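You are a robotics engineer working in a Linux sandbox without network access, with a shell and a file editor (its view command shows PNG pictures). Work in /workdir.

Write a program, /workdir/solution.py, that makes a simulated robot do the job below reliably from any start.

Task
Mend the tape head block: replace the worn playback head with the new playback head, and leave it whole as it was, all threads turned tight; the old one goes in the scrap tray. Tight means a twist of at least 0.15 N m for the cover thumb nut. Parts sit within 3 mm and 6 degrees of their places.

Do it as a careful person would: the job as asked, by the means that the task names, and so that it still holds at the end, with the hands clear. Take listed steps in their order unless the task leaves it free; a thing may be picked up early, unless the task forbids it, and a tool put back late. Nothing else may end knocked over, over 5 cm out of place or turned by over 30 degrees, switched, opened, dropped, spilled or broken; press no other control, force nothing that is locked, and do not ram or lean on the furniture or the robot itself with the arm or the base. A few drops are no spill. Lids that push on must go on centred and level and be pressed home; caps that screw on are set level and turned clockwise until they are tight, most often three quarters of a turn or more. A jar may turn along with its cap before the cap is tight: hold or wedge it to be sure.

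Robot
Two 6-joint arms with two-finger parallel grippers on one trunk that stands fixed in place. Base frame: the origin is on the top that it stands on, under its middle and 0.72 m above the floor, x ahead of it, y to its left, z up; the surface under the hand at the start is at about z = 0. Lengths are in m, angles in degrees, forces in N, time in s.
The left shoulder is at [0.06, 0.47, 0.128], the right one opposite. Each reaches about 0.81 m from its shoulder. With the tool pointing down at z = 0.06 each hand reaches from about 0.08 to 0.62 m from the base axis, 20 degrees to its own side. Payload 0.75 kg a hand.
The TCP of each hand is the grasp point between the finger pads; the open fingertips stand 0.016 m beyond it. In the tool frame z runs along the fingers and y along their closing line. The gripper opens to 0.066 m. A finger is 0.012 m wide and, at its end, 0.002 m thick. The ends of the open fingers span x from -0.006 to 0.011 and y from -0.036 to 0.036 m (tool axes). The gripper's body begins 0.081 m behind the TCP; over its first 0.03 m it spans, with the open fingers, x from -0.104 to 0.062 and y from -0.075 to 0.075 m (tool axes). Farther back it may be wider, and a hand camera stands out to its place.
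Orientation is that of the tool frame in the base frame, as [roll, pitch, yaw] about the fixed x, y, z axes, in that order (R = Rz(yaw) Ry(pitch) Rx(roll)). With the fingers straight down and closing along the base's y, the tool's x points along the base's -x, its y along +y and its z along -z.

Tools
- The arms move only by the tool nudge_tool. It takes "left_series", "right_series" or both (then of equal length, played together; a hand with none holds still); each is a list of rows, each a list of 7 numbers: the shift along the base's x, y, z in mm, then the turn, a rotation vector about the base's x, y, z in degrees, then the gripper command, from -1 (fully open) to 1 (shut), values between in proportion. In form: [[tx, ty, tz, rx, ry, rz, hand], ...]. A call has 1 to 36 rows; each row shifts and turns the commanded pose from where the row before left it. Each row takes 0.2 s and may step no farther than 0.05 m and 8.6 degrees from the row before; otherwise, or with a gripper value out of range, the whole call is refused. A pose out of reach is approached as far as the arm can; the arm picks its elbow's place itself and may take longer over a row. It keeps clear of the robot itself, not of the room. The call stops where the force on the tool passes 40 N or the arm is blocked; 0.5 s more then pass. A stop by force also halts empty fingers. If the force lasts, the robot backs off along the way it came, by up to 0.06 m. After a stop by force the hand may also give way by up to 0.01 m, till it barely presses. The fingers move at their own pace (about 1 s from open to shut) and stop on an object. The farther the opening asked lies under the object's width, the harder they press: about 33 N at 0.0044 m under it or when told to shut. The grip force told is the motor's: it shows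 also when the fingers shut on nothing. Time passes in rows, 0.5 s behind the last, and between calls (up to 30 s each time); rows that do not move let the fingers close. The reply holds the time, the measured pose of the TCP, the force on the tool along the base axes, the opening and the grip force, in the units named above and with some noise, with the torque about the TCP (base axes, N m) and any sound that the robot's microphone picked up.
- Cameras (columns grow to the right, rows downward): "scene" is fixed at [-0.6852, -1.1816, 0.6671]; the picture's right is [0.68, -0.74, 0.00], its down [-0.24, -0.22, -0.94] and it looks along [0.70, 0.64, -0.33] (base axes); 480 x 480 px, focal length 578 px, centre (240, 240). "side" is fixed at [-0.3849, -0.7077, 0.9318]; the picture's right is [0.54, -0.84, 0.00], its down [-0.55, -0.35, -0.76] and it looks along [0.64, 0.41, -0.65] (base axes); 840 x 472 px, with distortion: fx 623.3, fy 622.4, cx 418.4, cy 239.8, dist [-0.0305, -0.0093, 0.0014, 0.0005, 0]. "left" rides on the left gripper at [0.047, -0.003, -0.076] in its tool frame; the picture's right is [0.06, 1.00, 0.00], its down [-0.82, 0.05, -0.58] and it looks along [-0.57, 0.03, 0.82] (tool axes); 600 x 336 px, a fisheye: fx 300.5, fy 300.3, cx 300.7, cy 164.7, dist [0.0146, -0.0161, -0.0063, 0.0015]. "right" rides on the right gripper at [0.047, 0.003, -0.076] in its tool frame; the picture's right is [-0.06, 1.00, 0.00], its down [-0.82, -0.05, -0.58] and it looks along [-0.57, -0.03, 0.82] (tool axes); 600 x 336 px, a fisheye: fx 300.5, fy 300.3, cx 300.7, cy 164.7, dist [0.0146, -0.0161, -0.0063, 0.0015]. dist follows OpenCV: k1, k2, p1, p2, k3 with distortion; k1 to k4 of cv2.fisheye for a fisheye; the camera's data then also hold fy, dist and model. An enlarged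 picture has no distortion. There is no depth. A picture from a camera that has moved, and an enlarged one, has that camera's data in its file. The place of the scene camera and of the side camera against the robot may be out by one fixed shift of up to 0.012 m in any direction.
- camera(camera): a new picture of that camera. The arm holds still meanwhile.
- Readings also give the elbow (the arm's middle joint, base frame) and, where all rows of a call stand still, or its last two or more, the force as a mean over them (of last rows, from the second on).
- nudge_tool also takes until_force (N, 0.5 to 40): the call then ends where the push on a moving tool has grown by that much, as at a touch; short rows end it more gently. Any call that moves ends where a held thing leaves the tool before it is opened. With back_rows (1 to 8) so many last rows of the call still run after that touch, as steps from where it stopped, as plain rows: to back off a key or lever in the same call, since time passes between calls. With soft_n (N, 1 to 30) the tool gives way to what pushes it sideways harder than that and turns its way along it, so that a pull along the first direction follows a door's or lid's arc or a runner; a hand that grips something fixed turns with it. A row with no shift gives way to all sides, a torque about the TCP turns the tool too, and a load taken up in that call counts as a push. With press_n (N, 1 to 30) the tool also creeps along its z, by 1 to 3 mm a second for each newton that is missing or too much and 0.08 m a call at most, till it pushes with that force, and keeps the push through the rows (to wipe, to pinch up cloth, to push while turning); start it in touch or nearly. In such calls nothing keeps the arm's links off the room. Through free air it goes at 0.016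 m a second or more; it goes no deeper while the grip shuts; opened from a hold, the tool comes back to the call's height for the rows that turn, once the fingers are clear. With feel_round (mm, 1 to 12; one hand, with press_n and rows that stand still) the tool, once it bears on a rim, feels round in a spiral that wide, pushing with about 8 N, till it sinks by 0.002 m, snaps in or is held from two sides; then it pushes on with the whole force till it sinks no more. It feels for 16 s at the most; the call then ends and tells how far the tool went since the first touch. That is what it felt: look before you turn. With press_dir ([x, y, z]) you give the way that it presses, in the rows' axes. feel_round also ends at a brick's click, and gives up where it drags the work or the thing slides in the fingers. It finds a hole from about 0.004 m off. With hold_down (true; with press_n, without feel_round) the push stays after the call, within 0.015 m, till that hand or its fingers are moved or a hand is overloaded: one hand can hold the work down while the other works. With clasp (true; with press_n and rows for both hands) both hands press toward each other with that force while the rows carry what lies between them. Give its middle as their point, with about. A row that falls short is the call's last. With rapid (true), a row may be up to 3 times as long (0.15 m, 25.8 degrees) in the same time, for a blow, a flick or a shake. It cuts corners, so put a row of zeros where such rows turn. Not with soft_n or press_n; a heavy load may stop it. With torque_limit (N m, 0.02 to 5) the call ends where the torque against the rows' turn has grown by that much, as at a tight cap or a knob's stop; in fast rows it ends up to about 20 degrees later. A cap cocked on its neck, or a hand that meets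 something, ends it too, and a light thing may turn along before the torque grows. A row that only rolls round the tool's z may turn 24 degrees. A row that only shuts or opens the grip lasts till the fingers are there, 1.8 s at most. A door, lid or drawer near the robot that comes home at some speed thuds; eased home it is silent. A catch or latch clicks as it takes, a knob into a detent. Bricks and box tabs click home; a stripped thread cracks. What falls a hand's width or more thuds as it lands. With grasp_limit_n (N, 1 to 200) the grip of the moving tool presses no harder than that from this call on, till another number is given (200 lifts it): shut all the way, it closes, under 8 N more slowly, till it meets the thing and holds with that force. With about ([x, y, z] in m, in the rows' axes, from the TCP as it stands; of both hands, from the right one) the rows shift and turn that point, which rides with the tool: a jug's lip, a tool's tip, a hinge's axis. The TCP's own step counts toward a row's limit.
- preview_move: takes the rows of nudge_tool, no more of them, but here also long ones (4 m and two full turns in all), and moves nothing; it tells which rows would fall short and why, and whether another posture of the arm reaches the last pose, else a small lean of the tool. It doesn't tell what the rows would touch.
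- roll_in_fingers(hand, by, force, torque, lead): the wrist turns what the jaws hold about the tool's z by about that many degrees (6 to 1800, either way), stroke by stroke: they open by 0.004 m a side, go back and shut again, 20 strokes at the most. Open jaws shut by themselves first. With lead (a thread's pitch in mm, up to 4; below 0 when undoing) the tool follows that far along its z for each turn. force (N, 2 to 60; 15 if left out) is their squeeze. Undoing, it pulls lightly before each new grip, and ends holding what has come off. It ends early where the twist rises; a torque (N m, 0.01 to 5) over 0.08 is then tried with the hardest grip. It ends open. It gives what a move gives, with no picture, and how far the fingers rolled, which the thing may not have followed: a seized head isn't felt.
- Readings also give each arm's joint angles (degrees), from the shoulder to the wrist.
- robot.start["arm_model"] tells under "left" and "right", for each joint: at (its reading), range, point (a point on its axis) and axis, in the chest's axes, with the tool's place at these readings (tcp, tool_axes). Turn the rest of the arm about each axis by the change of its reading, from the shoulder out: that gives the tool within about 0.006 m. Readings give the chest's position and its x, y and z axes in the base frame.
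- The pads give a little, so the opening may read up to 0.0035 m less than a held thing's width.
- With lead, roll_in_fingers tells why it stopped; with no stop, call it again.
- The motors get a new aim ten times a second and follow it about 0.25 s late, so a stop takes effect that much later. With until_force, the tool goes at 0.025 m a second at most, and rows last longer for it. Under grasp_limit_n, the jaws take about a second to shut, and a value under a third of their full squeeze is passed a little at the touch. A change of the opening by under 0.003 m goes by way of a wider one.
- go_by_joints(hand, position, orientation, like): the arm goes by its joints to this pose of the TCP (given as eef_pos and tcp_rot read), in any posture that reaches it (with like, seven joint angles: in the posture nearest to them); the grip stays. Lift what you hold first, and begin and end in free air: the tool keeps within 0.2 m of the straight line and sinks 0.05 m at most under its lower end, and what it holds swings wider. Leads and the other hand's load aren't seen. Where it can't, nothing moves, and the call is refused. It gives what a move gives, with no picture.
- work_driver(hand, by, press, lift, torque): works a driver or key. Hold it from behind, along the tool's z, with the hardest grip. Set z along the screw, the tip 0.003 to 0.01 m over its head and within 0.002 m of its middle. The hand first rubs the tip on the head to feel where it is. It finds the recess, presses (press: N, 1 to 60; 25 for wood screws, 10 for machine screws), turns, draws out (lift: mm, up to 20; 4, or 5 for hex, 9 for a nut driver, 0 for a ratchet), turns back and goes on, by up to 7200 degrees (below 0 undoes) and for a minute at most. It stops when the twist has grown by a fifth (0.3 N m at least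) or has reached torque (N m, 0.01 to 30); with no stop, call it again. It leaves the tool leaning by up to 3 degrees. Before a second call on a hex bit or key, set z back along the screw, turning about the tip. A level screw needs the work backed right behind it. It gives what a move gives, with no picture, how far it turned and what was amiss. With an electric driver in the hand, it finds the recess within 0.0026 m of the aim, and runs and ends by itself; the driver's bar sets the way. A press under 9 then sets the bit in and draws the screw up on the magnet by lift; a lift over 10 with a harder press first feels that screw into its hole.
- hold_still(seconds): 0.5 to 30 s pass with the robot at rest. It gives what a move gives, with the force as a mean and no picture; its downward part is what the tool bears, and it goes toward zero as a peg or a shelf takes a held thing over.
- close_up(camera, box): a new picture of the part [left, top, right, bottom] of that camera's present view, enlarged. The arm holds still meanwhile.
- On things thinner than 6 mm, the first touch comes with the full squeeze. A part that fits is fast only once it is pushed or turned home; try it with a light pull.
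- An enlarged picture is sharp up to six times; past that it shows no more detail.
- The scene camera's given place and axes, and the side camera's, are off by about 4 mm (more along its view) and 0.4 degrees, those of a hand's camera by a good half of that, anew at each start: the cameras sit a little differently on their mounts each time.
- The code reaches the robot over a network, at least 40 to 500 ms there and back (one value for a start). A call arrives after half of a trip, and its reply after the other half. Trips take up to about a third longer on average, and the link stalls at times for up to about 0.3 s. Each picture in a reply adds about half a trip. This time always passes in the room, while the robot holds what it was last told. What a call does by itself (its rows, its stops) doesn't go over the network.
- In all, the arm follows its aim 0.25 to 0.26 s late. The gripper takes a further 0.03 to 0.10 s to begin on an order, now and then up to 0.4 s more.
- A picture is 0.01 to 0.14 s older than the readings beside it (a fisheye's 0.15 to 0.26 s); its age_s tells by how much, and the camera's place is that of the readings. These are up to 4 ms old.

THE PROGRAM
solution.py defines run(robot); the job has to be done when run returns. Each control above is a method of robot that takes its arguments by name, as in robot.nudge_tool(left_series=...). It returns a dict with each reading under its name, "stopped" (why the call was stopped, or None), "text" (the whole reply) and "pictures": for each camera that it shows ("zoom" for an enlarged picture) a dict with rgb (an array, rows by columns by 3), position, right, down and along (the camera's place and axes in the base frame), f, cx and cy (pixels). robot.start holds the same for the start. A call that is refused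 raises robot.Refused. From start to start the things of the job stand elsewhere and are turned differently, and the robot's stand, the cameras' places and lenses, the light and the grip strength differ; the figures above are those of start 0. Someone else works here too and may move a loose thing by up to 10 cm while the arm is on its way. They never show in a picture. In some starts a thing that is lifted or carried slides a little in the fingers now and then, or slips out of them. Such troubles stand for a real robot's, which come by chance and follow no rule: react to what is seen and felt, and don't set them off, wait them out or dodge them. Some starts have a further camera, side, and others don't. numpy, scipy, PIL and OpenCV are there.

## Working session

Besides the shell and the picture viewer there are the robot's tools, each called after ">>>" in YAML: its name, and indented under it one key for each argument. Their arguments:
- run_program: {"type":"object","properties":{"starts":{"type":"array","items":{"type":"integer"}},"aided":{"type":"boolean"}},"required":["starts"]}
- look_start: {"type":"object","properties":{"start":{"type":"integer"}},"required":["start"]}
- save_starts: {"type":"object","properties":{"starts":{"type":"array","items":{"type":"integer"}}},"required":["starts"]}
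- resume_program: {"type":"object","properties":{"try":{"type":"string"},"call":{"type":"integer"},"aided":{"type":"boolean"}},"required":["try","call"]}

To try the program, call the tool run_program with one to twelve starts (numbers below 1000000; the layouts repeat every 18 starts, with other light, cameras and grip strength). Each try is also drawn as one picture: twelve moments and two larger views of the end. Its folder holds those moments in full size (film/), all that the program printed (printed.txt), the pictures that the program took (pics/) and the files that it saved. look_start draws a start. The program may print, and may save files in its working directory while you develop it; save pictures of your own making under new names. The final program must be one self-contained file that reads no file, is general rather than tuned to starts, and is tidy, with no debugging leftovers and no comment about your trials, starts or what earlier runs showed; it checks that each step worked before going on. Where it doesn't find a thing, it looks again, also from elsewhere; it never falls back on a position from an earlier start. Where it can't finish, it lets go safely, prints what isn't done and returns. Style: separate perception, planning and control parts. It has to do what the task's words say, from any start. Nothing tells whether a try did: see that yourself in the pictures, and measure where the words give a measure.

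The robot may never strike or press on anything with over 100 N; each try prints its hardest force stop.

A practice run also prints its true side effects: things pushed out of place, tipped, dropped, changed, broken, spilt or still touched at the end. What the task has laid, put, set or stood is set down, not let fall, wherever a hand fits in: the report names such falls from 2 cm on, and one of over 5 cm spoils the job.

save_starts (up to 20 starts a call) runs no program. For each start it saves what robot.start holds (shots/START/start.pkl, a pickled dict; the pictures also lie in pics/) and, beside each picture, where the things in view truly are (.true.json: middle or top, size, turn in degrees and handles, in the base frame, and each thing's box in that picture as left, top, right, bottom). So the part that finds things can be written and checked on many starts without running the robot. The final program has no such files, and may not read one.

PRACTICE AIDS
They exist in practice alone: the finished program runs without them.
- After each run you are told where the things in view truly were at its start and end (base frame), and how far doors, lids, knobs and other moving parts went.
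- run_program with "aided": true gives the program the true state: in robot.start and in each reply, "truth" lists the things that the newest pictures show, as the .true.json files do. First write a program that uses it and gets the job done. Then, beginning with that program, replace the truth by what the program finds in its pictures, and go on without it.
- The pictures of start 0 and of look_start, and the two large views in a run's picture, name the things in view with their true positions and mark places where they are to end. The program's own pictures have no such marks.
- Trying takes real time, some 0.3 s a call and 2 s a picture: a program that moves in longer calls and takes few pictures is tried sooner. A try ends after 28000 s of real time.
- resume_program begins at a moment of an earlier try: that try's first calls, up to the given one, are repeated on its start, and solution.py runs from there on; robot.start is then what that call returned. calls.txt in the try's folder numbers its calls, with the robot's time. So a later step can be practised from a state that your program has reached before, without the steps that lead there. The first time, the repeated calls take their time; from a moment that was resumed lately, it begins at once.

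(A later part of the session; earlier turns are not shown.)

```bash
cd /workdir && cat dev/new/14_job.py
```

```text
# ======================================================================================================================
# Control: the job
# ======================================================================================================================

class Job:
    """The steps of the repair. Each checks its result, and is begun anew from what is then known if it fails."""
    TRIES = 10
    STROKE = 164.0
    TIGHT = 0.2  # N m beyond the wrist's friction, with a margin over what the nuts need
    TIGHT_ENOUGH = 0.26  # N m at which to stop turning

    def __init__(self, robot):
        self.link, self.bench = Link(robot), Bench()
        limbs = [Limb(side, robot.start, self.bench.world) for side in ('left', 'right')]
        self.terrain = Terrain(self.bench, [limb.chain.shoulder for limb in limbs])
        self.planner = Planner(self.bench, self.terrain, limbs)
        self.hands = Hands(self.link, self.bench, self.planner)
        self.eyes = Eyes(self.bench, self.terrain, self.planner, self.hands)

    def steps(self):
        bench = self.bench
        steps = [('clear the view', self.hands.withdraw), ('find the head block', self.find_block)]
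        steps += [(f'find the {thing.name}', self.locate, thing) for thing in (bench.tray, bench.new)]
        steps += [(f'take off the {part.name}', self.take_off, part)
                  for part in (*bench.nuts, bench.cover, bench.shield)]
        steps += [('put the worn head in the scrap tray', self.scrap, bench.worn)]
        steps += [(f'fit the {part.name}', self.put_on, part) for part in (bench.new, bench.shield, bench.cover)]
        return steps + [(f'tighten the {nut.name}', self.screw_on, nut) for nut in bench.nuts]

    def run(self, steps):
        for index, (name, step, *arguments) in enumerate(steps):
            if not self.attempt(name, step, *arguments):
                print('Not done: ' + '; '.join(name for name, *_ in steps[index:]) + '.')
                break
        else:
            print('The head block is mended.')
        if not self.attempt('free the hands', self.free_hands):
            self.attempt('let go', self.let_go_here)
        self.attempt('clear the hands', self.hands.park)

    def attempt(self, name, step, *arguments):
        for failures in range(self.TRIES):
            try:
                if failures:
                    self.recover()
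                step(*arguments)
                return True
            except Trouble as trouble:
                print(f'Could not {name} yet: {trouble}.')
        return False

    def recover(self):
        """Gets the working hand into free air; unless a part slipped, the planner grows shy of the failed pose."""
        arm = self.hands.arm
        if arm:
            if self.hands.part is None or self.hands.still_holding():
                self.planner.failures.append((arm.side, arm.goal))
            if self.hands.still_holding():
                arm.retreat(raised(arm.pose, self.hands.part.depth + 0.01))
            else:
                arm.set_fingers(max(arm.opening, arm.gap + 6 * MM))
                self.hands.back_off()

    def find_block(self):
        """Surveys the table, finds the block and calibrates both arms on it."""
        self.eyes.survey(self.eyes.LOOKOUTS[0])
        outlook = self.eyes.outlook
        self.terrain.chart(outlook)
        self.locate(self.bench.block)
        for limb in sorted(self.planner.limbs, key=lambda limb: limb is not self.hands.arm.limb):
            self.eyes.calibrate(limb)
        self.terrain.chart(outlook)

    def locate(self, *things):
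        """Finds those of the things that are lost, and looks after what a part may have struck as it fell."""
        for thing in things:
            if thing.state != 'lost':
                continue
            self.free_hands()
            if thing not in self.bench.parts:
                self.eyes.find(thing)
            elif not self.dropped_on_seat(thing):
                self.eyes.find(thing)
                for other in self.bench.in_way_of(thing):
                    self.eyes.review(other)

    def dropped_on_seat(self, part):
        """Tells whether a small part that was lost over its seat has dropped back onto it."""
        if part.last_seen is None or part is self.bench.cover:
            return False
        place = inv(self.bench.pose(self.bench.block) @ part.seat) @ part.last_seen
        if np.linalg.norm(place[:2, 3]) > 0.012:
            return False
        offset = self.eyes.seating(part, flat(0, 0, min(part.depth / 2, 5 * MM)), 5)
        if offset is not None:
            self.bench.mark(part, 'seated', offset)
        return offset is not None

    def free_hands(self):
        if self.hands.arm and self.hands.still_holding():
            self.carry(self.hands.part, self.planner.aside, self.set_down)

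    def let_go_here(self):
        """Lowers the held part onto whatever is under it, as there is no better place for it."""
        if self.hands.still_holding():
            self.hands.lower(raised(self.hands.arm.pose, -self.hands.held_pose[2, 3]))
            self.hands.let_go(14 * MM)

    def carry(self, part, goals, finish, done=lambda part: False):
        """Brings a part to one of the goals for it, setting it down on the way where a new grip is needed."""
        for _ in range(4):
            if part.state != 'held':
                self.locate(part, self.bench.block)
                if done(part):
                    return None
                move = self.planner.next_move(part, self.bench.pose(part), goals(part))
                self.pick(part, move.limb, move.grip)
            move = self.planner.next_move(part, self.hands.held_pose, goals(part), self.hands.hold())
            if move.final:
                return finish(part, move.pose)
            self.set_down(part, move.pose)
        raise Trouble(f'the {part.name} gets no nearer to its place')

    def reach_for(self, part, limb, tool, opening):
        """Brings the tool to a pose in a part's frame; it looks on the way, and again unless the fingers are shut."""
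        bench, arm = self.bench, self.hands.use(limb)
        landmark = bench.block if part.state == 'seated' else part

        def aim(distance):
            return drawn_back(bench.pose(part) @ tool, distance)
        farthest = next((distance for distance in (0.06, 0.05, 0.04)
                         if np.isfinite(self.planner.strain(limb, aim(distance)))), 0.035)
        arm.opening = arm.OPEN
        self.hands.go(aim(farthest))
        self.eyes.confirm(landmark, arm.look())
        arm.set_fingers(opening)
        arm.slide(aim(0.022), 12 * MM)
        if opening:
            self.eyes.confirm(landmark, arm.look())
        arm.settle(aim(0.02), across=0.8 * MM, along=2 * MM)
        arm.slide(aim(0))
        arm.settle(aim(0), across=1.2 * MM, along=1.5 * MM, tries=3)
        return arm

    def pick(self, part, limb, grip):
        seated = part.state == 'seated'
        lift = part.depth - part.rise + 0.012 if seated else 0.022
        arm = self.reach_for(part, limb, grip.pose, grip.width + (8.5 if seated else 14) * MM)
        self.hands.close_on(part, grip)
        arm.slide(raised(arm.pose, lift))
        self.eyes.see_held(arm.look())

    def set_down(self, part, pose, carrier=None):
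        """Lays the held part at a pose on the table, or in the carrier, which may have moved since it was seen."""
        bench, hands, arm = self.bench, self.hands, self.hands.arm
        place = inv(bench.pose(carrier)) @ pose if carrier else pose

        def tool(height):
            return raised(bench.pose(carrier) @ place if carrier else place, height) @ inv(hands.in_hand)
        hands.go(within_reach(arm.chain, tool(0.035)))
        look = arm.look()
        self.eyes.see_held(look)
        if carrier:
            self.eyes.confirm(carrier, look)
        elif not self.eyes.shows_bare(look, part, pose):
            self.terrain.occupy(pose[:3, 3])
            raise Trouble(f'something lies where the {part.name} was to go')
        arm.slide(tool(0.008), 9 * MM)
        if hands.lower(tool(0)) > 3 * MM and hands.lower(tool(0), 5) > 6 * MM:
            self.terrain.occupy(pose[:3, 3])
            raise Trouble(f'the {part.name} met something above the table')
        pose = flat(*(hands.held_pose - pose)[:2, 3]) @ pose
        bench.world.declare(part.name, pose, spread((1.5, 1.5, 0.3), (0.3, 0.3, 2), frame(axes=pose[:3, :3].T)))
        if hands.hold()[1].from_above:
            bench.mark(part, 'loose')
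        else:
            bench.lose(part, pose)
        hands.let_go(14 * MM)

    def ready(self, part):
        """Finds a part and the block, and makes a part that lies badly fit to be taken.

        A cover that has fallen onto its handle is rocked till it can be pinched; a part without room is pushed out.
        """
        planner, rocks = self.planner, 0
        for _ in range(8):
            self.locate(self.bench.block, part)
            if part.state != 'loose':
                return
            pose = self.bench.pose(part)
            on_handle = part is self.bench.cover and pose[2, 2] < 0
            cramped = planner.taking(part) > 3.5 * planner.HANDLING
            if not (planner.pinching(part, pose[None])[0] > 3 * planner.HANDLING if on_handle else cramped):
                return
            rocks = rocks + 1 if on_handle and rocks < 2 and self.rock(part) else 0
            if rocks:
                continue
            if not cramped:
                self.carry(part, planner.for_rocking, self.set_down)
            elif not self.push(part):
                return

    def push(self, part):
        """Pushes a part along with the shut fingers; tells whether an arm could do that."""
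        way = self.planner.pushing(part)
        if way is None:
            return False
        limb, tool, shift = way
        arm, part.pushed = self.reach_for(part, limb, tool, 0), unit(shift)
        self.bench.lose(part, frame(shift - 0.01 * part.pushed) @ self.bench.pose(part))
        arm.slide(frame(shift) @ arm.pose, 4 * MM)
        arm.retreat(frame(-0.01 * part.pushed) @ drawn_back(arm.pose, 0.05))
        self.eyes.review(self.bench.block)
        return True

    def rock(self, cover):
        """Presses down one long edge of the cover; tells whether it gave way."""
        press = self.planner.rocking(cover)
        if press is None:
            return False
        arm = self.reach_for(cover, press[0], press[1].pose, 0)
        self.bench.lose(cover, self.bench.pose(cover))
        goal = raised(arm.pose, -0.015)
        arm.descend(goal, FINGERTIPS)
        gave_way = arm.height_over(goal) < 6 * MM
        arm.retreat(raised(arm.pose, 0.05))
        return gave_way

    def take_off(self, part):
        self.ready(part)
        if part in self.bench.nuts and part.state == 'seated':
            self.unscrew(part)
        self.carry(part, self.planner.aside, self.set_down, self.planner.lies_well)

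    def scrap(self, part):
        tray = self.bench.tray
        self.locate(self.bench.block, tray, part)
        if not self.lies_in(part, tray):
            self.ready(part)
            self.carry(part, self.planner.in_tray, lambda part, pose: self.set_down(part, pose, tray))
            self.bench.lose(part, self.bench.world[part.name])
            self.locate(part)
            if not self.lies_in(part, tray):
                raise Trouble(f'the {part.name} lies beside the tray')

    def lies_in(self, part, tray):
        if part.state != 'loose':
            return False
        corners = apply(inv(self.bench.pose(tray)) @ self.bench.pose(part), part.shape.corners)
        return np.all(np.abs(corners[:, :2]) < tray.size[:2] / 2)

    def put_on(self, part, rest=0.0):
        """Puts a part on its seat, where it comes to rest that far above it.

        One that sits wrong is first laid aside and looked at afresh.
        """
        def sits():
            self.check_seating(part)
            distance, angle = apart(flat(0, 0, np.clip(part.rise, 0, rest)), part.offset)
            return distance < 2.8 * MM and (angle < 6 or part in self.bench.nuts)
        self.ready(part)
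        if part.state == 'seated':
            if sits():
                return
            self.carry(part, self.planner.aside, self.set_down)
            self.bench.lose(part, self.bench.world[part.name])
            self.ready(part)
        self.carry(part, self.planner.on_seat, lambda part, pose: self.insert(part, pose, rest))
        if not sits():
            raise Trouble(f'the {part.name} does not sit right')

    def check_seating(self, part):
        offset = self.eyes.seating(part, part.offset, 3)
        if offset is None:
            self.bench.lose(part, self.bench.pose(part))
            raise Trouble(f'the {part.name} is not on its seat')
        self.bench.mark(part, 'seated', offset)

    def insert(self, part, pose, rest):
        """Lines the held part up over its seat, by pictures that show both, and presses it home."""
        bench, hands, arm = self.bench, self.hands, self.hands.arm
        place = raised(inv(bench.pose(bench.block)) @ pose, rest)
        entry = part.depth - rest

        def tool(height):
            return raised(bench.pose(bench.block) @ place, height) @ inv(hands.in_hand)
        for move, height in ((hands.go, 0.015), (arm.slide, 0.003)):
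            move(tool(entry + height))
            look = arm.look()
            self.eyes.see_held(look)
            self.eyes.confirm(bench.block, look)
        arm.settle(tool(entry + 0.003), across=0.35 * MM, along=1.5 * MM, tip=hands.tip)
        height = self.press_home(tool(0), snaps=part is bench.new)
        if height > 3.5 * MM:
            raise Trouble(f'the {part.name} sticks {height:.3f} m above its seat')
        bench.mark(part, 'seated', flat(0, 0, rest))
        hands.let_go(8.5 * MM)

    def press_home(self, tool, snaps):
        """Lowers the held part till it is home, pressing harder and feeling round if need be; gives its height."""
        arm, self.link.sounds = self.hands.arm, ''
        for feel, push in ((False, 0), (False, 7), (True, 0), (False, 14)):
            if feel:
                arm.feel_round()
                tool = raised(arm.pose, -arm.height_over(tool))
            height = self.hands.lower(tool, push)
            if (push and 'snap' in self.link.sounds) if snaps else height < 2.5 * MM:
                break
        return height

    def turn(self, nut, way, rounds, squeeze):
        """Turns a nut, clockwise if the way is 1, in rounds of four strokes, following it along its thread."""
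        limb, tool = self.planner.turning(nut, way * self.STROKE)
        arm = self.reach_for(nut, limb, tool, 0.03)
        for _ in range(rounds):
            arm.strokes(way * self.STROKE, 4, squeeze)
            self.bench.mark(nut, 'seated', flat(0, 0, np.clip(nut.rise - way * 1.6 * MM, 0, THREAD)))
            self.eyes.confirm(self.bench.block, arm.look())
            arm.settle(self.bench.pose(nut) @ tool, across=0.7 * MM, along=1.5 * MM, tries=5)
        return arm

    def unscrew(self, nut):
        if nut.rise < THREAD - 2 * MM:
            self.turn(nut, -1, 2 + int((THREAD - nut.rise) / (1.6 * MM)), 200)
            self.hands.back_off()
            self.check_seating(nut)
            if nut.rise < THREAD - 2 * MM:
                raise Trouble(f'the {nut.name} has not come up its thread')

    def screw_on(self, nut):
        self.put_on(nut, THREAD)
        arm = self.turn(nut, 1, min(1 + int(nut.rise / (1.6 * MM)), 4), 10)
        torque = 0.0
        for _ in range(4):
            if torque < self.TIGHT:
                torque = self.tighten(arm)
        self.hands.back_off()
        self.check_seating(nut)
        if torque < self.TIGHT or nut.rise > 2.5 * MM:
            raise Trouble(f'the {nut.name} took {torque:.2f} N m and stands {nut.rise:.4f} m above the cover')
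        print(f'The {nut.name} is tight: {torque:.2f} N m.')

    def tighten(self, arm):
        """One slow stroke with the hardest grip; gives the highest torque that the nut took."""
        frictions = []
        for _ in range(3):
            arm.roll(3)
            frictions.append(arm.twisting)
        arm.set_fingers(0, grasp_limit_n=200)
        turned, torques = 9, [0.0]
        while turned < self.STROKE - 5 and torques[-1] < self.TIGHT_ENOUGH:
            arm.roll(5)
            turned += 5
            torques.append(arm.twisting - np.mean(frictions))
        arm.set_fingers(0.03)
        arm.roll(-turned)
        return max(torques)


def run(robot):
    job = Job(robot)
    job.run(job.steps())
```

```bash
cd /workdir && cat dev/new/11_arm.py dev/new/12_hands.py
```

```text
# ======================================================================================================================
# Control: the arms
# ======================================================================================================================

FINGERTIPS = flat(0, 0, 12 * MM)


def tolerances(across, along):
    """How far a step may miss, in the tool's frame, given the misses allowed across and along the fingers."""
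    return np.concatenate([[across, across, along], np.radians([0.7, 0.7, 0.4]) * max(1, across / (0.5 * MM))])


class Link:
    """The robot's controls, with its newest readings and the sounds that it has heard."""

    def __init__(self, robot):
        self.robot, self.readings, self.sounds = robot, robot.start, ''

    def call(self, control, **arguments):
        try:
            reply = getattr(self.robot, control)(**arguments)
        except self.robot.Refused as refusal:
            raise Trouble(f'{control} was refused: {refusal}')
        if 'left_eef_pos' in reply:
            self.readings = reply
        self.sounds += str(reply.get('heard', ''))
        return reply


class Arm:
    """Moves one arm to true poses, making up for the sag and the friction of its joints."""
    FRICTION = np.array([0.18, 0.45, 0.48, 0.1, 0.22, 0.15])  # degrees by which a turning joint trails its command
    BINDING = np.array([0.0, 1.5, 0.0, 0.0, 0.0, 0.0])  # degrees more for each metre of the hand's lever
    DROOP = np.array([0.0, -2.7, -1.4, 0.0, 0.0, 0.0])  # degrees of sag for each metre of that lever
    STIFFNESS = np.array([45.0, 230.0, 330.0, 10.0, 70.0, 10.0])  # N m for each radian
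    SMALLEST_STEP = np.array([0.07, 0.13, 0.13, 0.05, 0.05, 0.12])
    OPEN = 66 * MM
    OUT_OF_REACH = 'a pose was out of reach'

    def __init__(self, link, limb):
        self.link, self.limb, self.chain, self.side = link, limb, limb.chain, limb.side
        self.aim = self.goal = tool_reading(link.readings, self.side)
        self.opening = self.OPEN
        self.trims = np.zeros((2, 6))  # what each joint has been found to need more, going back and forth

    @property
    def angles(self):
        return self.chain.inverse(tool_reading(self.link.readings, self.side))

    @property
    def pose(self):
        return self.limb.tool(self.angles)

    @property
    def gap(self):
        return self.link.readings[self.side + '_finger_gap']

    @property
    def twisting(self):
        """The torque with which the last joint rolls the tool."""
        return -tool_reading(self.link.readings, self.side)[:3, 2] @ self.link.readings[self.side + '_wrist_torque']

    def height_over(self, pose):
        return self.pose[2, 3] - pose[2, 3]

    def look(self, wide=False):
        if wide:
            picture = self.link.call('camera', camera=self.side)['pictures'][self.side]
        else:
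            picture = self.link.call('close_up', camera=self.side, box=[100, 0, 500, 336])['pictures']['zoom']
        return Look(picture, self.limb, self.angles, self.gap)

    def command_for(self, angles, way=0):
        """The command that holds the joints at these angles, or drives them there the given way (-1, 0, 1)."""
        levers = self.limb.levers(angles)
        lead = self.FRICTION + self.BINDING * np.abs(levers) + (self.trims[1] - self.trims[0]) / 2
        return np.clip(angles + self.DROOP * levers + self.trims.mean(0) + way * lead, *self.chain.limits.T)

    def nudge(self, rows, **options):
        """Plays (shift, turn, opening) rows; gives the reason if they were cut short."""
        rows = [np.hstack([shift / MM, turn, np.clip(1 - 2 * opening / self.OPEN, -1, 1)]).tolist()
                for shift, turn, opening in rows]
        reply = self.link.call('nudge_tool', **{self.side + '_series': rows}, **options)
        reason = reply['stopped'] or 'out of reach' in reply['text'] and self.OUT_OF_REACH
        if reason:
            self.reset_aim()
        return reason

    def reset_aim(self):
        """Commands the pose at which the arm stands, since the command is not known at the start or after a stop."""
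        aim, self.aim = self.chain.forward(self.command_for(self.angles)), tool_reading(self.link.readings, self.side)
        with suppress(Trouble):
            self.link.call('go_by_joints', hand=self.side, position=aim[:3, 3].tolist(),
                           orientation=Rotation.from_matrix(aim[:3, :3]).as_euler('xyz', degrees=True).tolist(),
                           like=self.link.readings[self.side + '_joint angles'])
            self.aim = aim

    def send(self, commands, openings=None, **options):
        """Plays joint commands, each in as few rows as it takes; gives the reason if they were cut short."""
        rows, aim = [], self.aim
        for command, opening in zip(commands, openings or [self.opening] * len(commands)):
            move = untwist(inv(aim) @ self.chain.forward(command))
            only_rolls = np.linalg.norm(move[:3]) < 0.02 * MM and np.linalg.norm(move[3:5]) < 1e-4
            move[:5] *= not only_rolls
            shift, turn = aim[:3, :3] @ move[:3], np.degrees(aim[:3, :3] @ move[3:])
            count = 1 + int(max(np.linalg.norm(shift) / 0.049, np.linalg.norm(turn) / (23.9 if only_rolls else 8.5)))
            rows += [(shift / count, turn / count, opening)] * count
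            aim = frame(aim[:3, 3] + shift, rot(turn) @ aim[:3, :3])
        for first in range(0, len(rows), 36):
            reason = self.nudge(rows[first:first + 36], **options)
            if reason:
                return reason
        self.aim = aim
        return None

    def follow(self, track):
        """Goes through true joint angles, one set a row; gives the reason if it was cut short."""
        commands, previous, way = [], self.angles, np.zeros(6)
        for angles in map(self.limb.readings_for, track):
            way = np.where(np.abs(angles - previous) > 0.02, np.sign(angles - previous), way)
            commands.append(self.command_for(angles, way))
            previous = angles
        return self.send(commands + [commands[-1], self.command_for(previous)])

    def line_to(self, pose, pace):
        """True joint angles along the straight way to a pose, as far as the joints allow."""
        start = self.pose
        distance, angle = apart(start, pose)
        shares = np.linspace(0, 1, int(max(distance / pace, angle / 6)) + 2)
        track = self.chain.inverse(np.array([start @ twist(untwist(inv(start) @ pose) * share) for share in shares]))
        allowed = (self.chain.leeway(track[1:]).min(1) > 0) & (np.abs(np.diff(track, axis=0)).max(1) < 30)
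        return track[1:][:np.cumprod(allowed).sum()] if allowed[0] else track[:1]

    def swing(self, track):
        """Goes along a planned track in free air."""
        self.goal, self.trims = self.chain.forward(track[-1]), self.trims / 2
        self._check(self.follow(track), 0.02)

    def slide(self, pose, pace=6 * MM):
        """Goes straight to a pose nearby."""
        self.goal = pose
        self._check(self.follow(self.line_to(pose, pace)), 0.012)

    def retreat(self, pose):
        """Goes straight toward a pose nearby, as far as it can."""
        self.follow(self.line_to(within_reach(self.chain, pose), 8 * MM))

    def _check(self, reason, tolerance):
        distance, angle = apart(self.pose, self.goal)
        if reason not in (None, self.OUT_OF_REACH) or distance > tolerance or angle > 8:
            raise Trouble(reason or f'the {self.side} arm fell short by {distance:.3f} m and {angle:.0f} degrees')

    def _edge(self, pose, tip, scale, push=0.0):
        """One small step of a tip on the tool, in which the wrist makes up for what the big joints would miss.

        Gives the joint angles aimed at, the way that each joint was driven, and the reason if it was cut short.
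        """
        angles = self.angles
        miss = untwist(inv(self.pose @ tip) @ pose @ tip) / scale
        slopes = np.radians(adjoint(inv(tip)) @ self.chain.jacobian(angles)) / scale[:, None]
        active = np.ones(6, bool)
        for joints in (slice(0, 3), slice(0, 6), slice(0, 0)):
            step = np.linalg.lstsq(slopes * active, miss, rcond=None)[0]
            active[joints] &= np.abs(step[joints]) > self.SMALLEST_STEP[joints]
        way, goal = np.sign(step) * active, angles + step
        driven = self.command_for(goal, way) + np.degrees(push * self.limb.levers(angles) / self.STIFFNESS)
        return goal, way, self.send([driven] * 3 + [self.command_for(goal)] * 2)

    def settle(self, pose, across, along, tip=FINGERTIPS, tries=8):
        """Edges the joints on till the tool rests at a pose, learning how far each of them trails its command."""
        stretch = 1 / np.sin(np.radians(min(self.angles[2], 90))) ** 2
        self.goal, scale = pose, tolerances(across, along * stretch)
        for _ in range(tries):
            miss = untwist(inv(self.pose @ tip) @ pose @ tip) / scale
            if max(np.linalg.norm(miss[:2]), np.abs(miss[2:]).max()) < 1:
                return
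            goal, way, reason = self._edge(pose, tip, scale)
            self._check(reason, 0.012)
            short = 0.45 * np.clip(goal - self.angles, -0.5, 0.5)
            self.trims = np.clip(self.trims + short * [way < 0, way > 0], -0.6, 0.6)

    def descend(self, pose, tip, push=0.0):
        """Steps straight down to a pose, or till something bears the tool, pressing that much harder than lightly."""
        give = np.sum(self.limb.levers(self.angles) ** 2 / self.STIFFNESS)
        step, stalls, way = np.clip(6 * give, 2.5 * MM, 6 * MM), 0, 0
        while stalls < 2 and self.height_over(pose) > -2 * MM:
            height = self.height_over(pose)
            _, way, reason = self._edge(raised(pose, height - step), tip, tolerances(0.4 * MM, 1.5 * MM), push)
            if reason or push and height - self.height_over(pose) < step:
                break
            stalls = stalls + 1 + (height < 2 * MM) if height - self.height_over(pose) < step / 3 else 0
        self.send([self.command_for(self.angles, way / 2)])

    def feel_round(self):
        """Lets the tool feel round for a way down from the rim that it bears on."""
        rows = [(np.zeros(3), np.zeros(3), self.opening)] * 3
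        if not self.nudge(rows, press_n=8, press_dir=[0, 0, -1], feel_round=3):
            self.reset_aim()

    def set_fingers(self, opening, **options):
        """Opens or shuts the fingers and waits for them."""
        self.opening = opening
        self.nudge([(np.zeros(3), np.zeros(3), opening)], **options)

    def roll(self, turn):
        """Turns the last joint alone, the others staying as they were commanded."""
        reason = self.send([self.chain.inverse(self.aim) + [0, 0, 0, 0, 0, turn]])
        if reason:
            raise Trouble(reason)

    def strokes(self, turn, count, squeeze):
        """Turns what lies between the fingers by strokes of the last joint, coming back open each time."""
        rolls = np.linspace(0, turn, int(abs(turn) / 23.5) + 2)
        commands = list(self.chain.inverse(self.aim) + np.outer(rolls, np.eye(6)[5]))
        openings = ([0.0] * len(rolls) + [self.opening] * len(rolls)) * count + [self.opening] * 3
        commands = (commands + commands[::-1]) * count + commands[:1] * 3
        self.goal = self.pose
        self._check(self.send(commands, openings, grasp_limit_n=squeeze), 0.012)
class Hands:
    """Both arms: one works, with or without a part in its fingers, while the other waits out of the way."""

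    def __init__(self, link, bench, planner):
        self.bench, self.planner = bench, planner
        self.arms = {limb: Arm(link, limb) for limb in planner.limbs}
        self.arm, self.part, self.width = None, None, None

    @staticmethod
    def waiting_pose(arm):
        return hand_pose(arm.chain.shoulder * [1, 0.96, 0] + [0.2, 0, 0.33], 0)

    def withdraw(self):
        """Draws both arms in, and only then swings them aside, so that they cannot meet."""
        for arm in self.arms.values():
            arm.reset_aim()
        for kept in ([0, 5], []):
            for arm in self.arms.values():
                goal = arm.chain.inverse(self.waiting_pose(arm))
                goal[kept] = arm.angles[kept]
                arm.swing(paced(arm.chain, joint_line(arm.chain, [arm.angles, goal])))

    def use(self, limb):
        if self.arm is not self.arms[limb]:
            self.park()
            self.arm = self.arms[limb]
        return self.arm

    def park(self):
        if self.arm:
            self.go(self.waiting_pose(self.arm))
            self.arm = None

    def go(self, pose):
        """Takes the working hand to a pose through free air."""
        points = hand_points(max(self.arm.gap, self.arm.opening))
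        if self.part:
            points = np.vstack([points, apply(self.in_hand, outline_points(self.part.shape))])
        self.arm.swing(self.planner.route(self.arm.limb, self.arm.pose, pose, points))

    def postures(self):
        """For each arm its joint angles and the cost of turning to it."""
        return {limb: (arm.angles, 0 if self.arm in (arm, None) else 4) for limb, arm in self.arms.items()}

    @property
    def in_hand(self):
        """The held part's pose in the tool's frame."""
        return self.bench.world['held']

    @property
    def held_pose(self):
        return self.arm.pose @ self.in_hand

    @property
    def tip(self):
        """The foot of the held part, as a point on the tool."""
        return frame(self.in_hand[:3, 3])

    def hold(self):
        return (self.arm.limb, Grip(inv(self.in_hand), self.width)) if self.part else None

    def close_on(self, part, grip):
        """Shuts the fingers, which centre the part and set it square between them."""
        shift = untwist(inv(self.arm.pose) @ self.bench.pose(part) @ grip.pose) * [1, 0, 1, 0, 1, 0]
        self.arm.set_fingers(0, grasp_limit_n=30)
        if abs(self.arm.gap - grip.width) > 3.5 * MM:
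            gap = self.arm.gap
            self.arm.set_fingers(grip.width + 10 * MM)
            if part.state == 'loose':
                self.bench.lose(part, self.bench.pose(part))
            raise Trouble(f'the fingers closed to {gap:.4f} m instead of on the {part.name}')
        pose = twist(shift) @ inv(grip.pose)
        self.bench.world.declare('held', pose, spread((0.8, 0.3, 0.8), (0.5, 1.5, 1.0), inv(pose)))
        self.part, self.width = part, grip.width
        self.bench.mark(part, 'held')

    def still_holding(self):
        """Tells whether a part is in the fingers, and gives it up as lost if it has left them."""
        if self.part and self.arm.gap < max(self.width - 5 * MM, self.width / 2):
            self.bench.lose(self.part, self.held_pose)
            self.part = None
        return self.part is not None

    def check_hold(self):
        part = self.part
        if not self.still_holding():
            raise Trouble(f'the {part.name} has slipped out of the fingers')

    def lower(self, tool, push=0.0):
        """Lowers the held part toward a pose of the tool till it bears on something; gives its height over that."""
        self.arm.descend(tool, self.tip, push)
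        self.check_hold()
        return self.arm.height_over(tool)

    def let_go(self, clearance):
        """Opens the fingers by that much and draws them back."""
        self.arm.set_fingers(self.width + clearance)
        self.part = None
        self.back_off()

    def back_off(self):
        self.arm.retreat(drawn_back(self.arm.pose, 0.035))
```

```bash
cd /workdir && cat dev/new/13_eyes.py; cat dev/build.sh; cat dev/sub.py
```

```text
# ======================================================================================================================
# Control: looking
# ======================================================================================================================

class Eyes:
    """Moves the cameras to find things, and keeps the bench up to date with what they show."""
    LOOKOUTS = ((0.22, 0.2, 0), (0.2, 0.27, -55), (0.24, 0.3, 40))  # x, y and heading of the left hand

    def __init__(self, bench, terrain, planner, hands):
        self.bench, self.terrain, self.planner, self.hands = bench, terrain, planner, hands
        self.world = bench.world
        self.outlook = []

    def survey(self, lookout):
        """Takes wide pictures of the whole table with both cameras."""
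        x, y, heading = lookout
        self.outlook = []
        for limb in self.planner.limbs:
            arm, side = self.hands.use(limb), np.sign(limb.chain.shoulder[1])
            arm.opening = arm.OPEN
            for lean in (-26, -2, 22):
                self.hands.go(hand_pose((x, side * y, 0.3), side * heading, lean))
                self.outlook.append(arm.look(wide=True))
            if limb.table_colour is None:
                limb.table_colour = commonest_colour(self.outlook[-3:])

    def look_at(self, spot, distance, taken=(), limb=None, along=None):
        """Takes a picture of a spot from another side than the looks taken so far, at best along a direction."""
        postures = {key: value for key, value in self.hands.postures().items() if limb in (None, key)}
        limb, pose = self.planner.viewpoint(spot, distance, taken, postures, along)
        arm = self.hands.use(limb)
        arm.opening = arm.OPEN
        self.hands.go(pose)
        return arm.look()

    def calibrate(self, limb):
        """Measures where a camera sits from the fingers in its pictures, and its arm's errors from the block."""
        block, taken = self.bench.block, []
        for _ in range(2):
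            look = self.look_at(apply(self.bench.pose(block), 0.04 * UP), 0.2, taken, limb)
            guess, covariance = self.world.expect(limb.sight_of_fingers)
            look.blocked[:] = False
            fit = search(look, finger_shape(look.gap), guess, 2 * covariance + spread(0.3, 0.02))
            if fit.support > 0.5:
                self.world.learn(limb.sight_of_fingers, Fit(fit.pose, fit.covariance + spread(0.2, 0.05)))
            look.block_fingers(inv(self.world[limb.mount]), look.gap)
            self.confirm(block, look)
            taken.append(look)

    def _follow(self, look, name, shape, model, slacks, sure, gain, screens=()):
        """Updates a pose by a fit near where it is expected, giving it more slack till the fit is sure.

        A fit with more slack counts only if it gains that much support. Tells whether the picture shows the shape.
        """
        guess, covariance = self.world.expect(model)
        best, needed = Fit(guess, covariance), None
        for slack in slacks:
            fit = search(look, shape, guess, 2 * (covariance + slack) + spread(0.5, 0.2), screens)
            if needed is None or fit.support * min(1, fit.length / (best.length + 1)) > best.support + gain:
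                best, needed = fit, slack
            if best.support > sure:
                break
        if best.support > 0.7 * sure:
            self.world.loosen(name, needed)
            self.world.learn(model, best)
            return True
        return False

    def _screens(self, look, thing):
        """The shapes that may hide a thing, with their poses in the camera's frame."""
        screens = [(other.shape, inv(look.camera) @ self.bench.pose(other))
                   for other in self.bench.standing() if other is not thing]
        if self.hands.part:
            screens.append((self.hands.part.shape, inv(self.world[look.limb.mount]) @ self.hands.in_hand))
        return screens

    def track(self, thing, look):
        """Updates a thing's pose from a picture; tells whether the picture shows it about where it was."""
        look.limb.moved_to(look.angles)
        turn = 100 * MM / thing.size.max()
        level = frame(axes=self.world[thing.name][:3, :3].T)
        slacks = [spread((shift, shift, 0), (0, 0, shift * turn / 1.5), level) for shift in (0.3, 5)]
        model = look.limb.sight_of(thing.name, look.angles)
        sure = 0.66 if thing is self.bench.block else 0.52
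        return self._follow(look, thing.name, thing.shape, model, slacks, sure, 0.05, self._screens(look, thing))

    def confirm(self, thing, look):
        if not self.track(thing, look):
            self.bench.lose(thing, self.world[thing.name])
            raise Trouble(f'the {thing.name} is not where it was')

    def review(self, thing):
        """Looks whether a thing is still in its place, and else leaves it to be searched for when it is needed."""
        pose = self.bench.pose(thing)
        with suppress(OutOfSight):
            if self.track(thing, self.look_at(apply(pose, thing.middle), 0.16)):
                return
        self.terrain.occupy(pose[:3, 3])
        self.bench.lose(thing, pose)

    def see_held(self, look):
        """Updates the held part's pose, which may have slid in the fingers."""
        self.hands.check_hold()
        pads = inv(self.hands.in_hand) @ PADS
        slacks = [spread((sideways, 0.05, down), (0.1, tilt, 0.1), pads)
                  for sideways, down, tilt in ((0.15, 0.15, 0.4), (0.7, 4, 1), (3.5, 3.5, 6))]
        self._follow(look, 'held', self.hands.part.shape, look.limb.sight_of_held('held'), slacks, 0.58, 0.24)

    def shows_bare(self, look, part, pose):
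        """Whether the picture shows nothing but table where the held part is to lie."""
        corners = apply(pose, part.shape.corners)
        steps = [np.arange(low - 8 * MM, high + 8 * MM, 3 * MM) for low, high in zip(corners.min(0), corners.max(0))]
        points = plane_grid(*steps[:2], 0.0)
        edges, shown = look.at(look.outlines(), points)
        near = part.shape.hides(apply(inv(pose), pose[:3, 3] + UP), apply(inv(pose), points.reshape(-1, 3)), 8 * MM)
        into_part = inv(self.hands.held_pose)
        hidden = part.shape.hides(apply(into_part, look.camera[:3, 3]), apply(into_part, points.reshape(-1, 3)), 4 * MM)
        return np.sum((shown & (edges > 0.5)).ravel() & near & ~hidden) < 12

    def seating(self, part, expected, doubt):
        """A part's pose against its seat, as pictures from two sides show it; None if it is not there.

        The doubt is that in the height, in millimetres, of the pose at which it is expected. A part that also fits
        its seat turned by a quarter is seen from the front, and counts as turned if that explains the pictures better.
        """
        bench, looks, blocks = self.bench, [], []
        others, turns = bench.block_without(part), range(0, 360, 90) if part.has_front else [0]
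        for _ in range(2):
            pose = bench.pose(bench.block) @ part.seat @ expected
            along = pose[:3, 1] if part.has_front and not looks else None
            looks.append(self.look_at(apply(pose, part.middle), 0.15, looks, along=along))
            self.confirm(bench.block, looks[-1])
            blocks.append(inv(looks[-1].camera) @ bench.pose(bench.block))

        def measured(turn):
            fits = []
            start = part.seat @ expected @ flat(0, 0, 0, turn)
            self.world.declare('seating', start, spread((1, 1, doubt), (1.5, 1.5, 3)))
            for look, block in zip(looks, blocks):
                def model(values):
                    return block @ values['seating'], {'seating': np.eye(6)}
                guess, covariance = self.world.expect(model)
                fits.append(search(look, part.shape, guess, covariance + spread(0.4, 0.3), [(others, block)]))
                self.world.learn(model, Fit(fits[-1].pose, fits[-1].covariance + spread(0.2, 0.2)))
            return sum(fit.evidence for fit in fits) - 6 * bool(turn), fits, inv(part.seat) @ self.world['seating']
        _, fits, offset = max(map(measured, turns), key=lambda result: result[0])
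        return offset if np.mean([fit.support for fit in fits]) > 0.4 else None

    def find(self, thing):
        """Looks for a lost thing: where it was last, round about there, and then all over the table."""
        ways, tried = [self._examine] * (thing is not self.bench.cover) + [self._examine_aslant] * bool(thing.blob), []
        for spot in self._leads(thing, tried):
            with suppress(OutOfSight):
                if all(np.linalg.norm(spot - old) > 0.015 for old in tried) and any(way(thing, spot) for way in ways):
                    return
            tried.append(spot)
        raise Trouble(f'the {thing.name} was not found')

    def _floors(self, thing, spot, radius):
        """The heights of the broad level surfaces near a spot that the thing may lie on."""
        bench, floors = self.bench, [0.0]
        if thing in bench.parts and np.linalg.norm((spot - bench.pose(bench.block)[:3, 3])[:2]) < radius + 0.12:
            floors += [0.016] + [0.062] * (bench.cover.state == 'seated')
        return floors

    def _sweep(self, look, thing, centre, radius, avoided=()):
        heights = self.terrain.known([thing])

        def allowed(points):
            gaps = [np.linalg.norm(points - spot, axis=2) > 0.015 for spot in avoided]
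            return np.all([np.abs(heights[self.terrain.cells(points)] - centre[2]) < 0.012, *gaps], 0)
        return Sweep(look, thing, centre, radius, allowed)

    def _leads(self, thing, tried):
        """Spots, on the surface under it, where the thing may be."""
        if thing.last_seen is not None:
            last = apply(thing.last_seen, thing.middle) * [1, 1, 0]
            if thing.lowest(thing.last_seen) < 0.008 or thing is self.bench.cover:
                yield last
            yield from self._leads_round(thing, last, tried, 3)
        for index, lookout in enumerate(self.LOOKOUTS):
            if index or thing.last_seen is not None:
                self.survey(lookout)
            for rank, spot in enumerate(self.terrain.leads(thing, self.outlook)[:3] * [1, 1, 0]):
                yield spot
                if rank == 0:
                    yield from self._leads_round(thing, spot, tried, 2)

    def _leads_round(self, thing, centre, tried, count):
        """The likeliest spot round a centre, in each of so many looks."""
        taken = []
        with suppress(OutOfSight):
            for _ in range(count):
                taken.append(self.look_at(centre, 0.26, taken))
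                found = []
                for floor in self._floors(thing, centre, 0.14):
                    scores, poses = self._sweep(taken[-1], thing, centre + floor * UP, 0.14, tried).places(thing.lies())
                    found.append((scores.max(), apply(poses[scores.argmax()], thing.middle) * [1, 1, 0] + floor * UP))
                score, spot = max(found, key=lambda pair: pair[0])
                if score > 0.012:
                    yield spot

    def _fit_roughly(self, look, thing, pose):
        prior = spread((3, 3, 7), (3.5, 3.5, 4), frame(thing.middle, pose[:3, :3].T))
        return search(look, thing.shape, inv(look.camera) @ pose, prior, self._screens(look, thing))

    def _examine(self, thing, spot):
        """Looks at a spot from three sides, and takes the thing's pose from the pictures if they show it there."""
        size, looks, sweeps, swept = thing.size.max(), [], [], []
        for _ in range(3):
            looks.append(self.look_at(spot + UP * thing.size[2] / 2, 0.13 + 0.55 * size, looks))
            sweeps.append(self._sweep(looks[-1], thing, spot, 0.025 + 0.45 * size))
            swept.append(sweeps[-1].places(thing.lies()))
            best = swept[-1][1][swept[-1][0].argmax()]
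            if len(looks) == 1 and self._fit_roughly(looks[0], thing, best).support < 0.27:
                return False
            spot = np.append(apply(best, thing.middle)[:2], spot[2])
        merit, fits, poses = self._contest(thing, looks, swept)
        if thing in (self.bench.worn, self.bench.new) and np.median([fit.support for fit in fits]) < 0.62:
            leaning = self._contest(thing, looks, [sweep.places(thing.lies(lean=20)) for sweep in sweeps])
            if leaning[0] > merit + 5:
                merit, fits, poses = leaning
        tilt = 4 if poses[0][2, 2] < 0.99 else 0.5 if thing in self.bench.parts else 0.05
        if not (np.isfinite(merit) and self._adopt(thing, looks, fits, poses, spot[2], tilt)):
            return False
        turned = self._end_for_end(thing, looks) if thing is self.bench.block else None
        return turned is None or self._adopt(thing, looks, *turned, spot[2], tilt)

    def _end_for_end(self, thing, looks):
        """The fits and poses of a found thing turned end for end, if that explains the pictures better; else None."""
        pose, half_turn = self.bench.pose(thing), flat(0, 0, 0, 180)
        fits = [self._fit_roughly(look, thing, pose) for look in looks]
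        turned = [search(look, thing.shape, fit.pose @ half_turn, spread(1, 0.5), self._screens(look, thing))
                  for look, fit in zip(looks, fits)]
        gain = sum(fit.evidence for fit in turned) - sum(fit.evidence for fit in fits)
        return (turned, [pose @ half_turn] * len(looks)) if gain > 0 else None

    def _contest(self, thing, looks, swept):
        """Fits the likeliest of the swept ways to lie; gives the winner's merit, and its fit and pose in each look."""
        scores, poses = zip(*swept)
        total, rivals, results = np.sum(scores, 0), [], []
        for index in np.argsort(-total):
            distinct = all(apart(poses[0][index], poses[0][other])[1] > 40 for other in rivals)
            if distinct and len(rivals) < 8 and (not rivals or total[index] > 0.6 * total.max()):
                rivals.append(index)
        for index in rivals:
            fits = [self._fit_roughly(look, thing, pose[index]) for look, pose in zip(looks, poses)]
            middle = crossing(looks, [apply(fit.pose, thing.middle) for fit in fits])
            sunk = apply(poses[0][index], thing.middle)[2] - middle[2]
            merit = sum(fit.evidence for fit in fits) + 150 * total[index] - min(excess(sunk - 1.5 * MM, MM), 20)
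            upturned = poses[0][index][2, 2] < -0.99 and np.median([fit.support for fit in fits]) > 0.5
            if thing.colour and thing is not self.bench.block and not upturned and max(
                    look.colour_share(thing, fit.pose) for look, fit in zip(looks, fits)) < 0.25:
                merit = -np.inf
            results.append((merit, fits, [pose[index] for pose in poses]))
        return max(results, key=lambda result: result[0])

    def _examine_aslant(self, part, spot):
        """The same for a part that may lean on other things, beginning with the patch of its colour."""
        looks, spot = [], spot + 0.025 * UP
        for _ in range(3):
            looks.append(self.look_at(spot, 0.13 + 0.55 * part.size.max(), looks))
            agreement, pose = fit_colour(looks, part.colour, part.blob, spot)
            if agreement < 0.1:
                return False
            spot = pose[:3, 3]
        if part.last_seen is not None and pose[:3, 0] @ part.last_seen[:3, 0] < 0:
            pose = pose @ flat(0, 0, 0, 180)
        levers = np.maximum(np.roll(part.size, 1), np.roll(part.size, 2))
        prior = spread(3, np.maximum(np.degrees(4.5 * MM / levers), 2), frame(part.middle))
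        for _ in range(2):
            rivals = [([search(look, part.shape, inv(look.camera) @ pose @ twin, prior, self._screens(look, part))
                        for look in looks], twin) for twin in part.blob.twins]
            fits, twin = max(rivals, key=lambda rival: sum(fit.evidence for fit in rival[0]))
            poses = [look.camera @ fit.pose for look, fit in zip(looks, fits)]
            pose = poses[np.argmax([fit.evidence for fit in fits])] @ inv(twin)
        return self._adopt(part, looks, fits, poses, 0.0, 4)

    def _adopt(self, thing, looks, fits, poses, floor, tilt):
        """Takes in a thing that was found, with that much doubt in its tilt.

        The looks together tell whether it lies on the floor or on something.
        """
        first = int(np.argmax([fit.support for fit in fits]))
        pose, small = poses[first], thing in self.bench.parts
        expected = thing.last_seen is not None and apart(thing.last_seen, pose)[0] < 0.03
        least = 0.55 if thing is self.bench.shield else 0.38 if thing.colour or expected else 0.48
        if np.median([fit.support for fit in fits]) < least:
            return False
        level = frame(axes=pose[:3, :3].T)
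        self.world.declare(thing.name, pose, spread((20, 20, 7 if small else 0.3), (tilt, tilt, 8), level))
        looks[first].limb.moved_to(looks[first].angles)
        self.world.learn(looks[first].limb.sight_of(thing.name, looks[first].angles), fits[first])
        if not any([self.track(thing, look) for look in looks if look is not looks[first]]):
            return False
        sunk = floor - thing.lowest(self.world[thing.name])
        if small and sunk > -4 * MM:
            on_floor = Fit(raised(self.world[thing.name], sunk), spread((100, 100, 0.3), 30, level))
            self.world.learn(lambda values: (values[thing.name], {thing.name: np.eye(6)}), on_floor)
        middle = apply(self.world[thing.name], thing.middle)
        if small and not thing.blob and self.terrain.known([thing])[self.terrain.cells(middle)] > middle[2]:
            return False
        self.bench.mark(thing, 'loose')
        self.terrain.explain(thing)
        return True
#!/bin/bash
# build.sh [dev]: concatenates dev/new into solution.py; with dev, appends the logging harness
cd /workdir; python - "$@" <<'P'
import glob,sys,os
parts=[open(f).read().strip('\n') for f in sorted(glob.glob('dev/new/*.py'))]
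text='\n\n\n'.join(parts)+'\n'
if len(sys.argv)>1: text+='\n\n'+open('dev/harness.py').read().replace('DROPS={}','DROPS='+os.environ.get('DROPS','{}')).replace("PATCH=''",'PATCH='+repr(os.environ.get('PATCH',''))).replace('RESUME=None','RESUME='+(repr(sys.argv[2]) if len(sys.argv)>2 else 'None')).replace('STEPS=None','STEPS='+(sys.argv[3] if len(sys.argv)>3 else 'None'))
open('solution.py','w').write(text); print(len(text.splitlines()),'lines')
P
def sub(f,a,b):
    f='/workdir/dev/new/'+f if '/' not in f else f
    s=open(f).read(); assert s.count(a)==1,(f,a,s.count(a)); open(f,'w').write(s.replace(a,b))
```

```bash
cd /workdir && cat dev/new/08_things.py | sed -n 1,140p; grep -n "def turning" -A22 dev/new/10_plan.py; grep -n "nut" dev/new/03_models.py
```

```text
PADS = flat(3 * MM, 0, 12.5 * MM)  # where the fingers bear on a part, in the tool's frame


@dataclass(eq=False)
class Grip:
    """The tool's pose in a part's frame, how wide the part is there, and how poor a hold that makes."""
    pose: np.ndarray
    width: float
    cost: float = 0.0

    @property
    def from_above(self):
        return self.pose[2, 2] < -0.95


def grips(heights, widths, leans):
    """Grips round a point on a part's axis, at three heights: from straight above, aslant, and from side or foot.

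    The widths give the part's width and a cost for each heading of the hand.
    """
    return [Grip(hand_pose([0, 0, heights[np.digitize(abs(lean), (1, 90))] * MM], heading, lean) @ inv(PADS),
                 width * MM, cost) for heading, (width, cost) in widths.items() for lean in leans]


def grips_at(point, roll, width, yaw=0.0):
    """The hand's two grips at a point of a part, rolled that far from above about x, and then turned about z."""
    pads = frame(np.array(point) * MM, rot((0, 0, yaw)) @ rot((roll, 0, 0)))
    return [Grip(pads @ hand_pose((0, 0, 0), heading) @ inv(PADS), width * MM, abs(point[0]) / 2)
            for heading in (0, 180)]


def hand_pose(position, heading, lean=0.0):
    """The tool pointing down, its camera looking along the heading; a lean tips the fingers that way."""
    return frame(position, rot((0, 0, heading)) @ rot((0, -lean, 0)) @ np.diag([-1.0, 1.0, -1.0]))


class Thing:
    """Something on the table; its pose is kept in the world's filter under its name."""

    def __init__(self, name, shape, colour, rests=(((0, 0, 0), 360),)):
        """Each rest is a turn that lays the thing on one of its faces, and the yaw after which it then looks alike."""
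        self.name, self.shape, self.colour = name, shape, colour
        self.state, self.last_seen, self.blob = 'lost', None, None
        self.rests = [(self.resting(rot(turn)), period) for turn, period in rests]

    def resting(self, axes):
        """The pose in which the thing, turned to these axes, lies on the ground at the origin."""
        corners = self.shape.corners @ axes.T
        low, high = corners.min(0), corners.max(0)
        return frame(-np.append((low + high)[:2] / 2, low[2] * (axes[2, 2] < 1)), axes)

    @property
    def size(self):
        return np.ptp(self.shape.corners, axis=0)

    @property
    def middle(self):
        return self.shape.corners.min(0) + self.size / 2

    def lowest(self, pose):
        return apply(pose, self.shape.corners)[:, 2].min()

    def lies(self, lean=0.0):
        """The poses about the origin that a picture can tell apart; of two alike, the one nearer to the last.

        With a lean, they are those in which the thing is propped up at one side.
        """
        step = np.clip(np.degrees(8 * MM / self.size.max()), 4, 10)
        last = 0 if self.last_seen is None else np.degrees(np.arctan2(self.last_seen[1, 0], self.last_seen[0, 0]))
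        turns = lean * np.array([(1, 0, 0), (-1, 0, 0), (0, 1, 0), (0, -1, 0)])
        rests = [(self.resting(rot(turn) @ rest[:3, :3]), 360) for rest, _ in self.rests for turn in turns]
        return [flat(0, 0, 0, last + yaw) @ rest for rest, period in (rests if lean else self.rests)
                for yaw in np.arange(-period / 2, period / 2, step)]


class Part(Thing):
    """A thing that the hands move. It is seated on the block, loose on the table, held or lost."""

    def __init__(self, name, shape, colour, rests, holds, seat, depth):
        """The depth is how far above its seat the part first meets the block."""
        super().__init__(name, shape, colour, rests)
        self.grips, self.seat, self.depth = holds, flat(*np.array(seat) * MM), depth * MM
        self.state, self.offset, self.has_front = 'seated', np.eye(4), rests[0][1] == 360
        self.pushed = np.zeros(3)  # the way in which it was last pushed

    @property
    def rise(self):
        """How far above its seat the part is while it is on the block."""
        return self.offset[2, 3]


class Bench:
    """The things of the job and what is known of them."""

    def __init__(self):
        self.world = World()
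        sides = (90, 0, 0), (-90, 0, 0), (0, 90, 0), (0, -90, 0)
        any_face = [(turn, 360) for turn in ((0, 0, 0), *sides, (180, 0, 0))]
        leans = (0, 25, -25, 40, -40, 90, -90, 140, -140, 180)
        head_grips = grips((18.5, 22.5, 16), {90: (21, 0), -90: (21, 0), 0: (21, 2), 180: (21, 2)}, leans)
        head_grips += [grip for yaw in range(0, 360, 30) for grip in grips_at((0, 0, 16), 90, 32, yaw)]
        self.worn, self.new = (Part(name, head_shape(), colour, any_face, head_grips, (PLAY, 0, 19), 7)
                               for name, colour in (('worn head', 'brown'), ('new head', 'blue')))
        self.new.state = 'lost'
        shield_grips = grips((27.5, 31.5, 19.5), {90: (30, 0), -90: (30, 0), 0: (30, 2), 180: (30, 2)}, leans)
        self.shield = Part('hum shield', shield_shape(), 'brass', any_face, shield_grips, (PLAY, 0, 17), 34)
        cover_grips = grips((8.5, 10.5), {0: (15, 0), 180: (15, 0)}, (0, 25, -25))
        for x in (0, -24, 24):
            cover_grips += grips_at((x, 0, 8), 180, 47.7)
            cover_grips += grips_at((x, 14, 2), -90, 4) + grips_at((x, -14, 2), 90, 4)
        cover_rests = [((roll, 0, 0), 180) for roll in (0, 180, 40, -40)]
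        self.cover = Part('cover', cover_shape(), 'teal', cover_rests, cover_grips, (0, 0, 58), 16)
        self.shield.blob, self.cover.blob = shield_blob(), cover_blob()
        nut_grips = grips((6, 7.7, 7.7), dict.fromkeys(range(0, 360, 30), (20.5, 0)), (0, 40, -40, 140, -140))
        nut_grips += grips((6, 7.7, 9.7), dict.fromkeys(range(0, 360, 90), (20.5, 0)), (90, -90))
        nut_rests = [((0, 0, 0), 1), *((turn, 90) for turn in sides), ((48, 0, 0), 360), ((180, 0, 0), 1)]
        self.nuts = [Part(name, nut_shape(), None, nut_rests, nut_grips, (x, 0, 62), 12)
                     for name, x in zip(('first nut', 'second nut'), STUDS)]
        self.parts = [self.worn, self.new, self.shield, self.cover, *self.nuts]
        self.tray = Thing('scrap tray', tray_shape(), 'red', [((0, 0, 0), 180)])
        self.plate = plate_shape()
        self.block = Thing('head block', self.plate, 'teal')
        self.rebuild()

    def rebuild(self):
        """Makes the block's shape that of the plate with the parts that are on it now."""
        self.block.shape = self.block_without(None)

    def block_without(self, absent):
        shape = Shape(self.plate.spacing / MM).add(self.plate, np.eye(4))
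        for part in self.parts:
            if part.state == 'seated' and part is not absent:
                shape.add(part.shape, part.seat @ part.offset, painted=part is self.cover)
        return shape

    def mark(self, thing, state, offset=np.eye(4)):
        thing.state, thing.offset = state, offset
        self.rebuild()

    def lose(self, thing, pose):
284:    def turning(self, nut, turn):
285-        """The arm, and the tool's pose in the nut's frame, from which it best rolls by the turn about the nut."""
286-        starts = np.array([hand_pose([0, 0, 21 * MM], heading) for heading in range(0, 360, 10)])
287-        maps, choices = self.maps([self.bench.block]), []
288-        for limb in self.limbs:
289-            tools = self.bench.pose(nut) @ starts
290-            costs = np.mean([self.effort(limb, tools @ flat(0, 0, 0, roll), 0.03, maps) for roll in
291-                             np.linspace(0, turn, 12)], 0) + self.strain(limb, raised(tools, 0.035))
292-            choices.append((costs.min(), limb, starts[costs.argmin()]))
293-        cost, limb, start = min(choices, key=lambda choice: choice[0])
294-        if not np.isfinite(cost):
295-            raise Trouble(f'no arm can turn the {nut.name}')
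296-        return limb, start
297-
298-    def viewpoint(self, spot, distance, taken, postures, along):
299-        """An arm and a pose from which its camera sees the spot, from another side than in the looks taken.
300-
301-        The postures give, for each arm that may be used, its joint angles and the cost of using it. If a level
302-        direction is given, the camera is to look well along it.
303-        """
304-        ray, camera = np.array([-0.37, 0, 0.93]), np.array([0.047, 0, -0.076])
305-        ways = np.array([(heading, lean, share) for heading in range(0, 360, 20) for lean in (-25, -10, 5, 20, 35)
306-                         for share in (1, 1.25, 1.6)])
3:THREAD = 6 * MM  # how far a nut rises before it is free of its stud's thread
57:def nut_shape():
```

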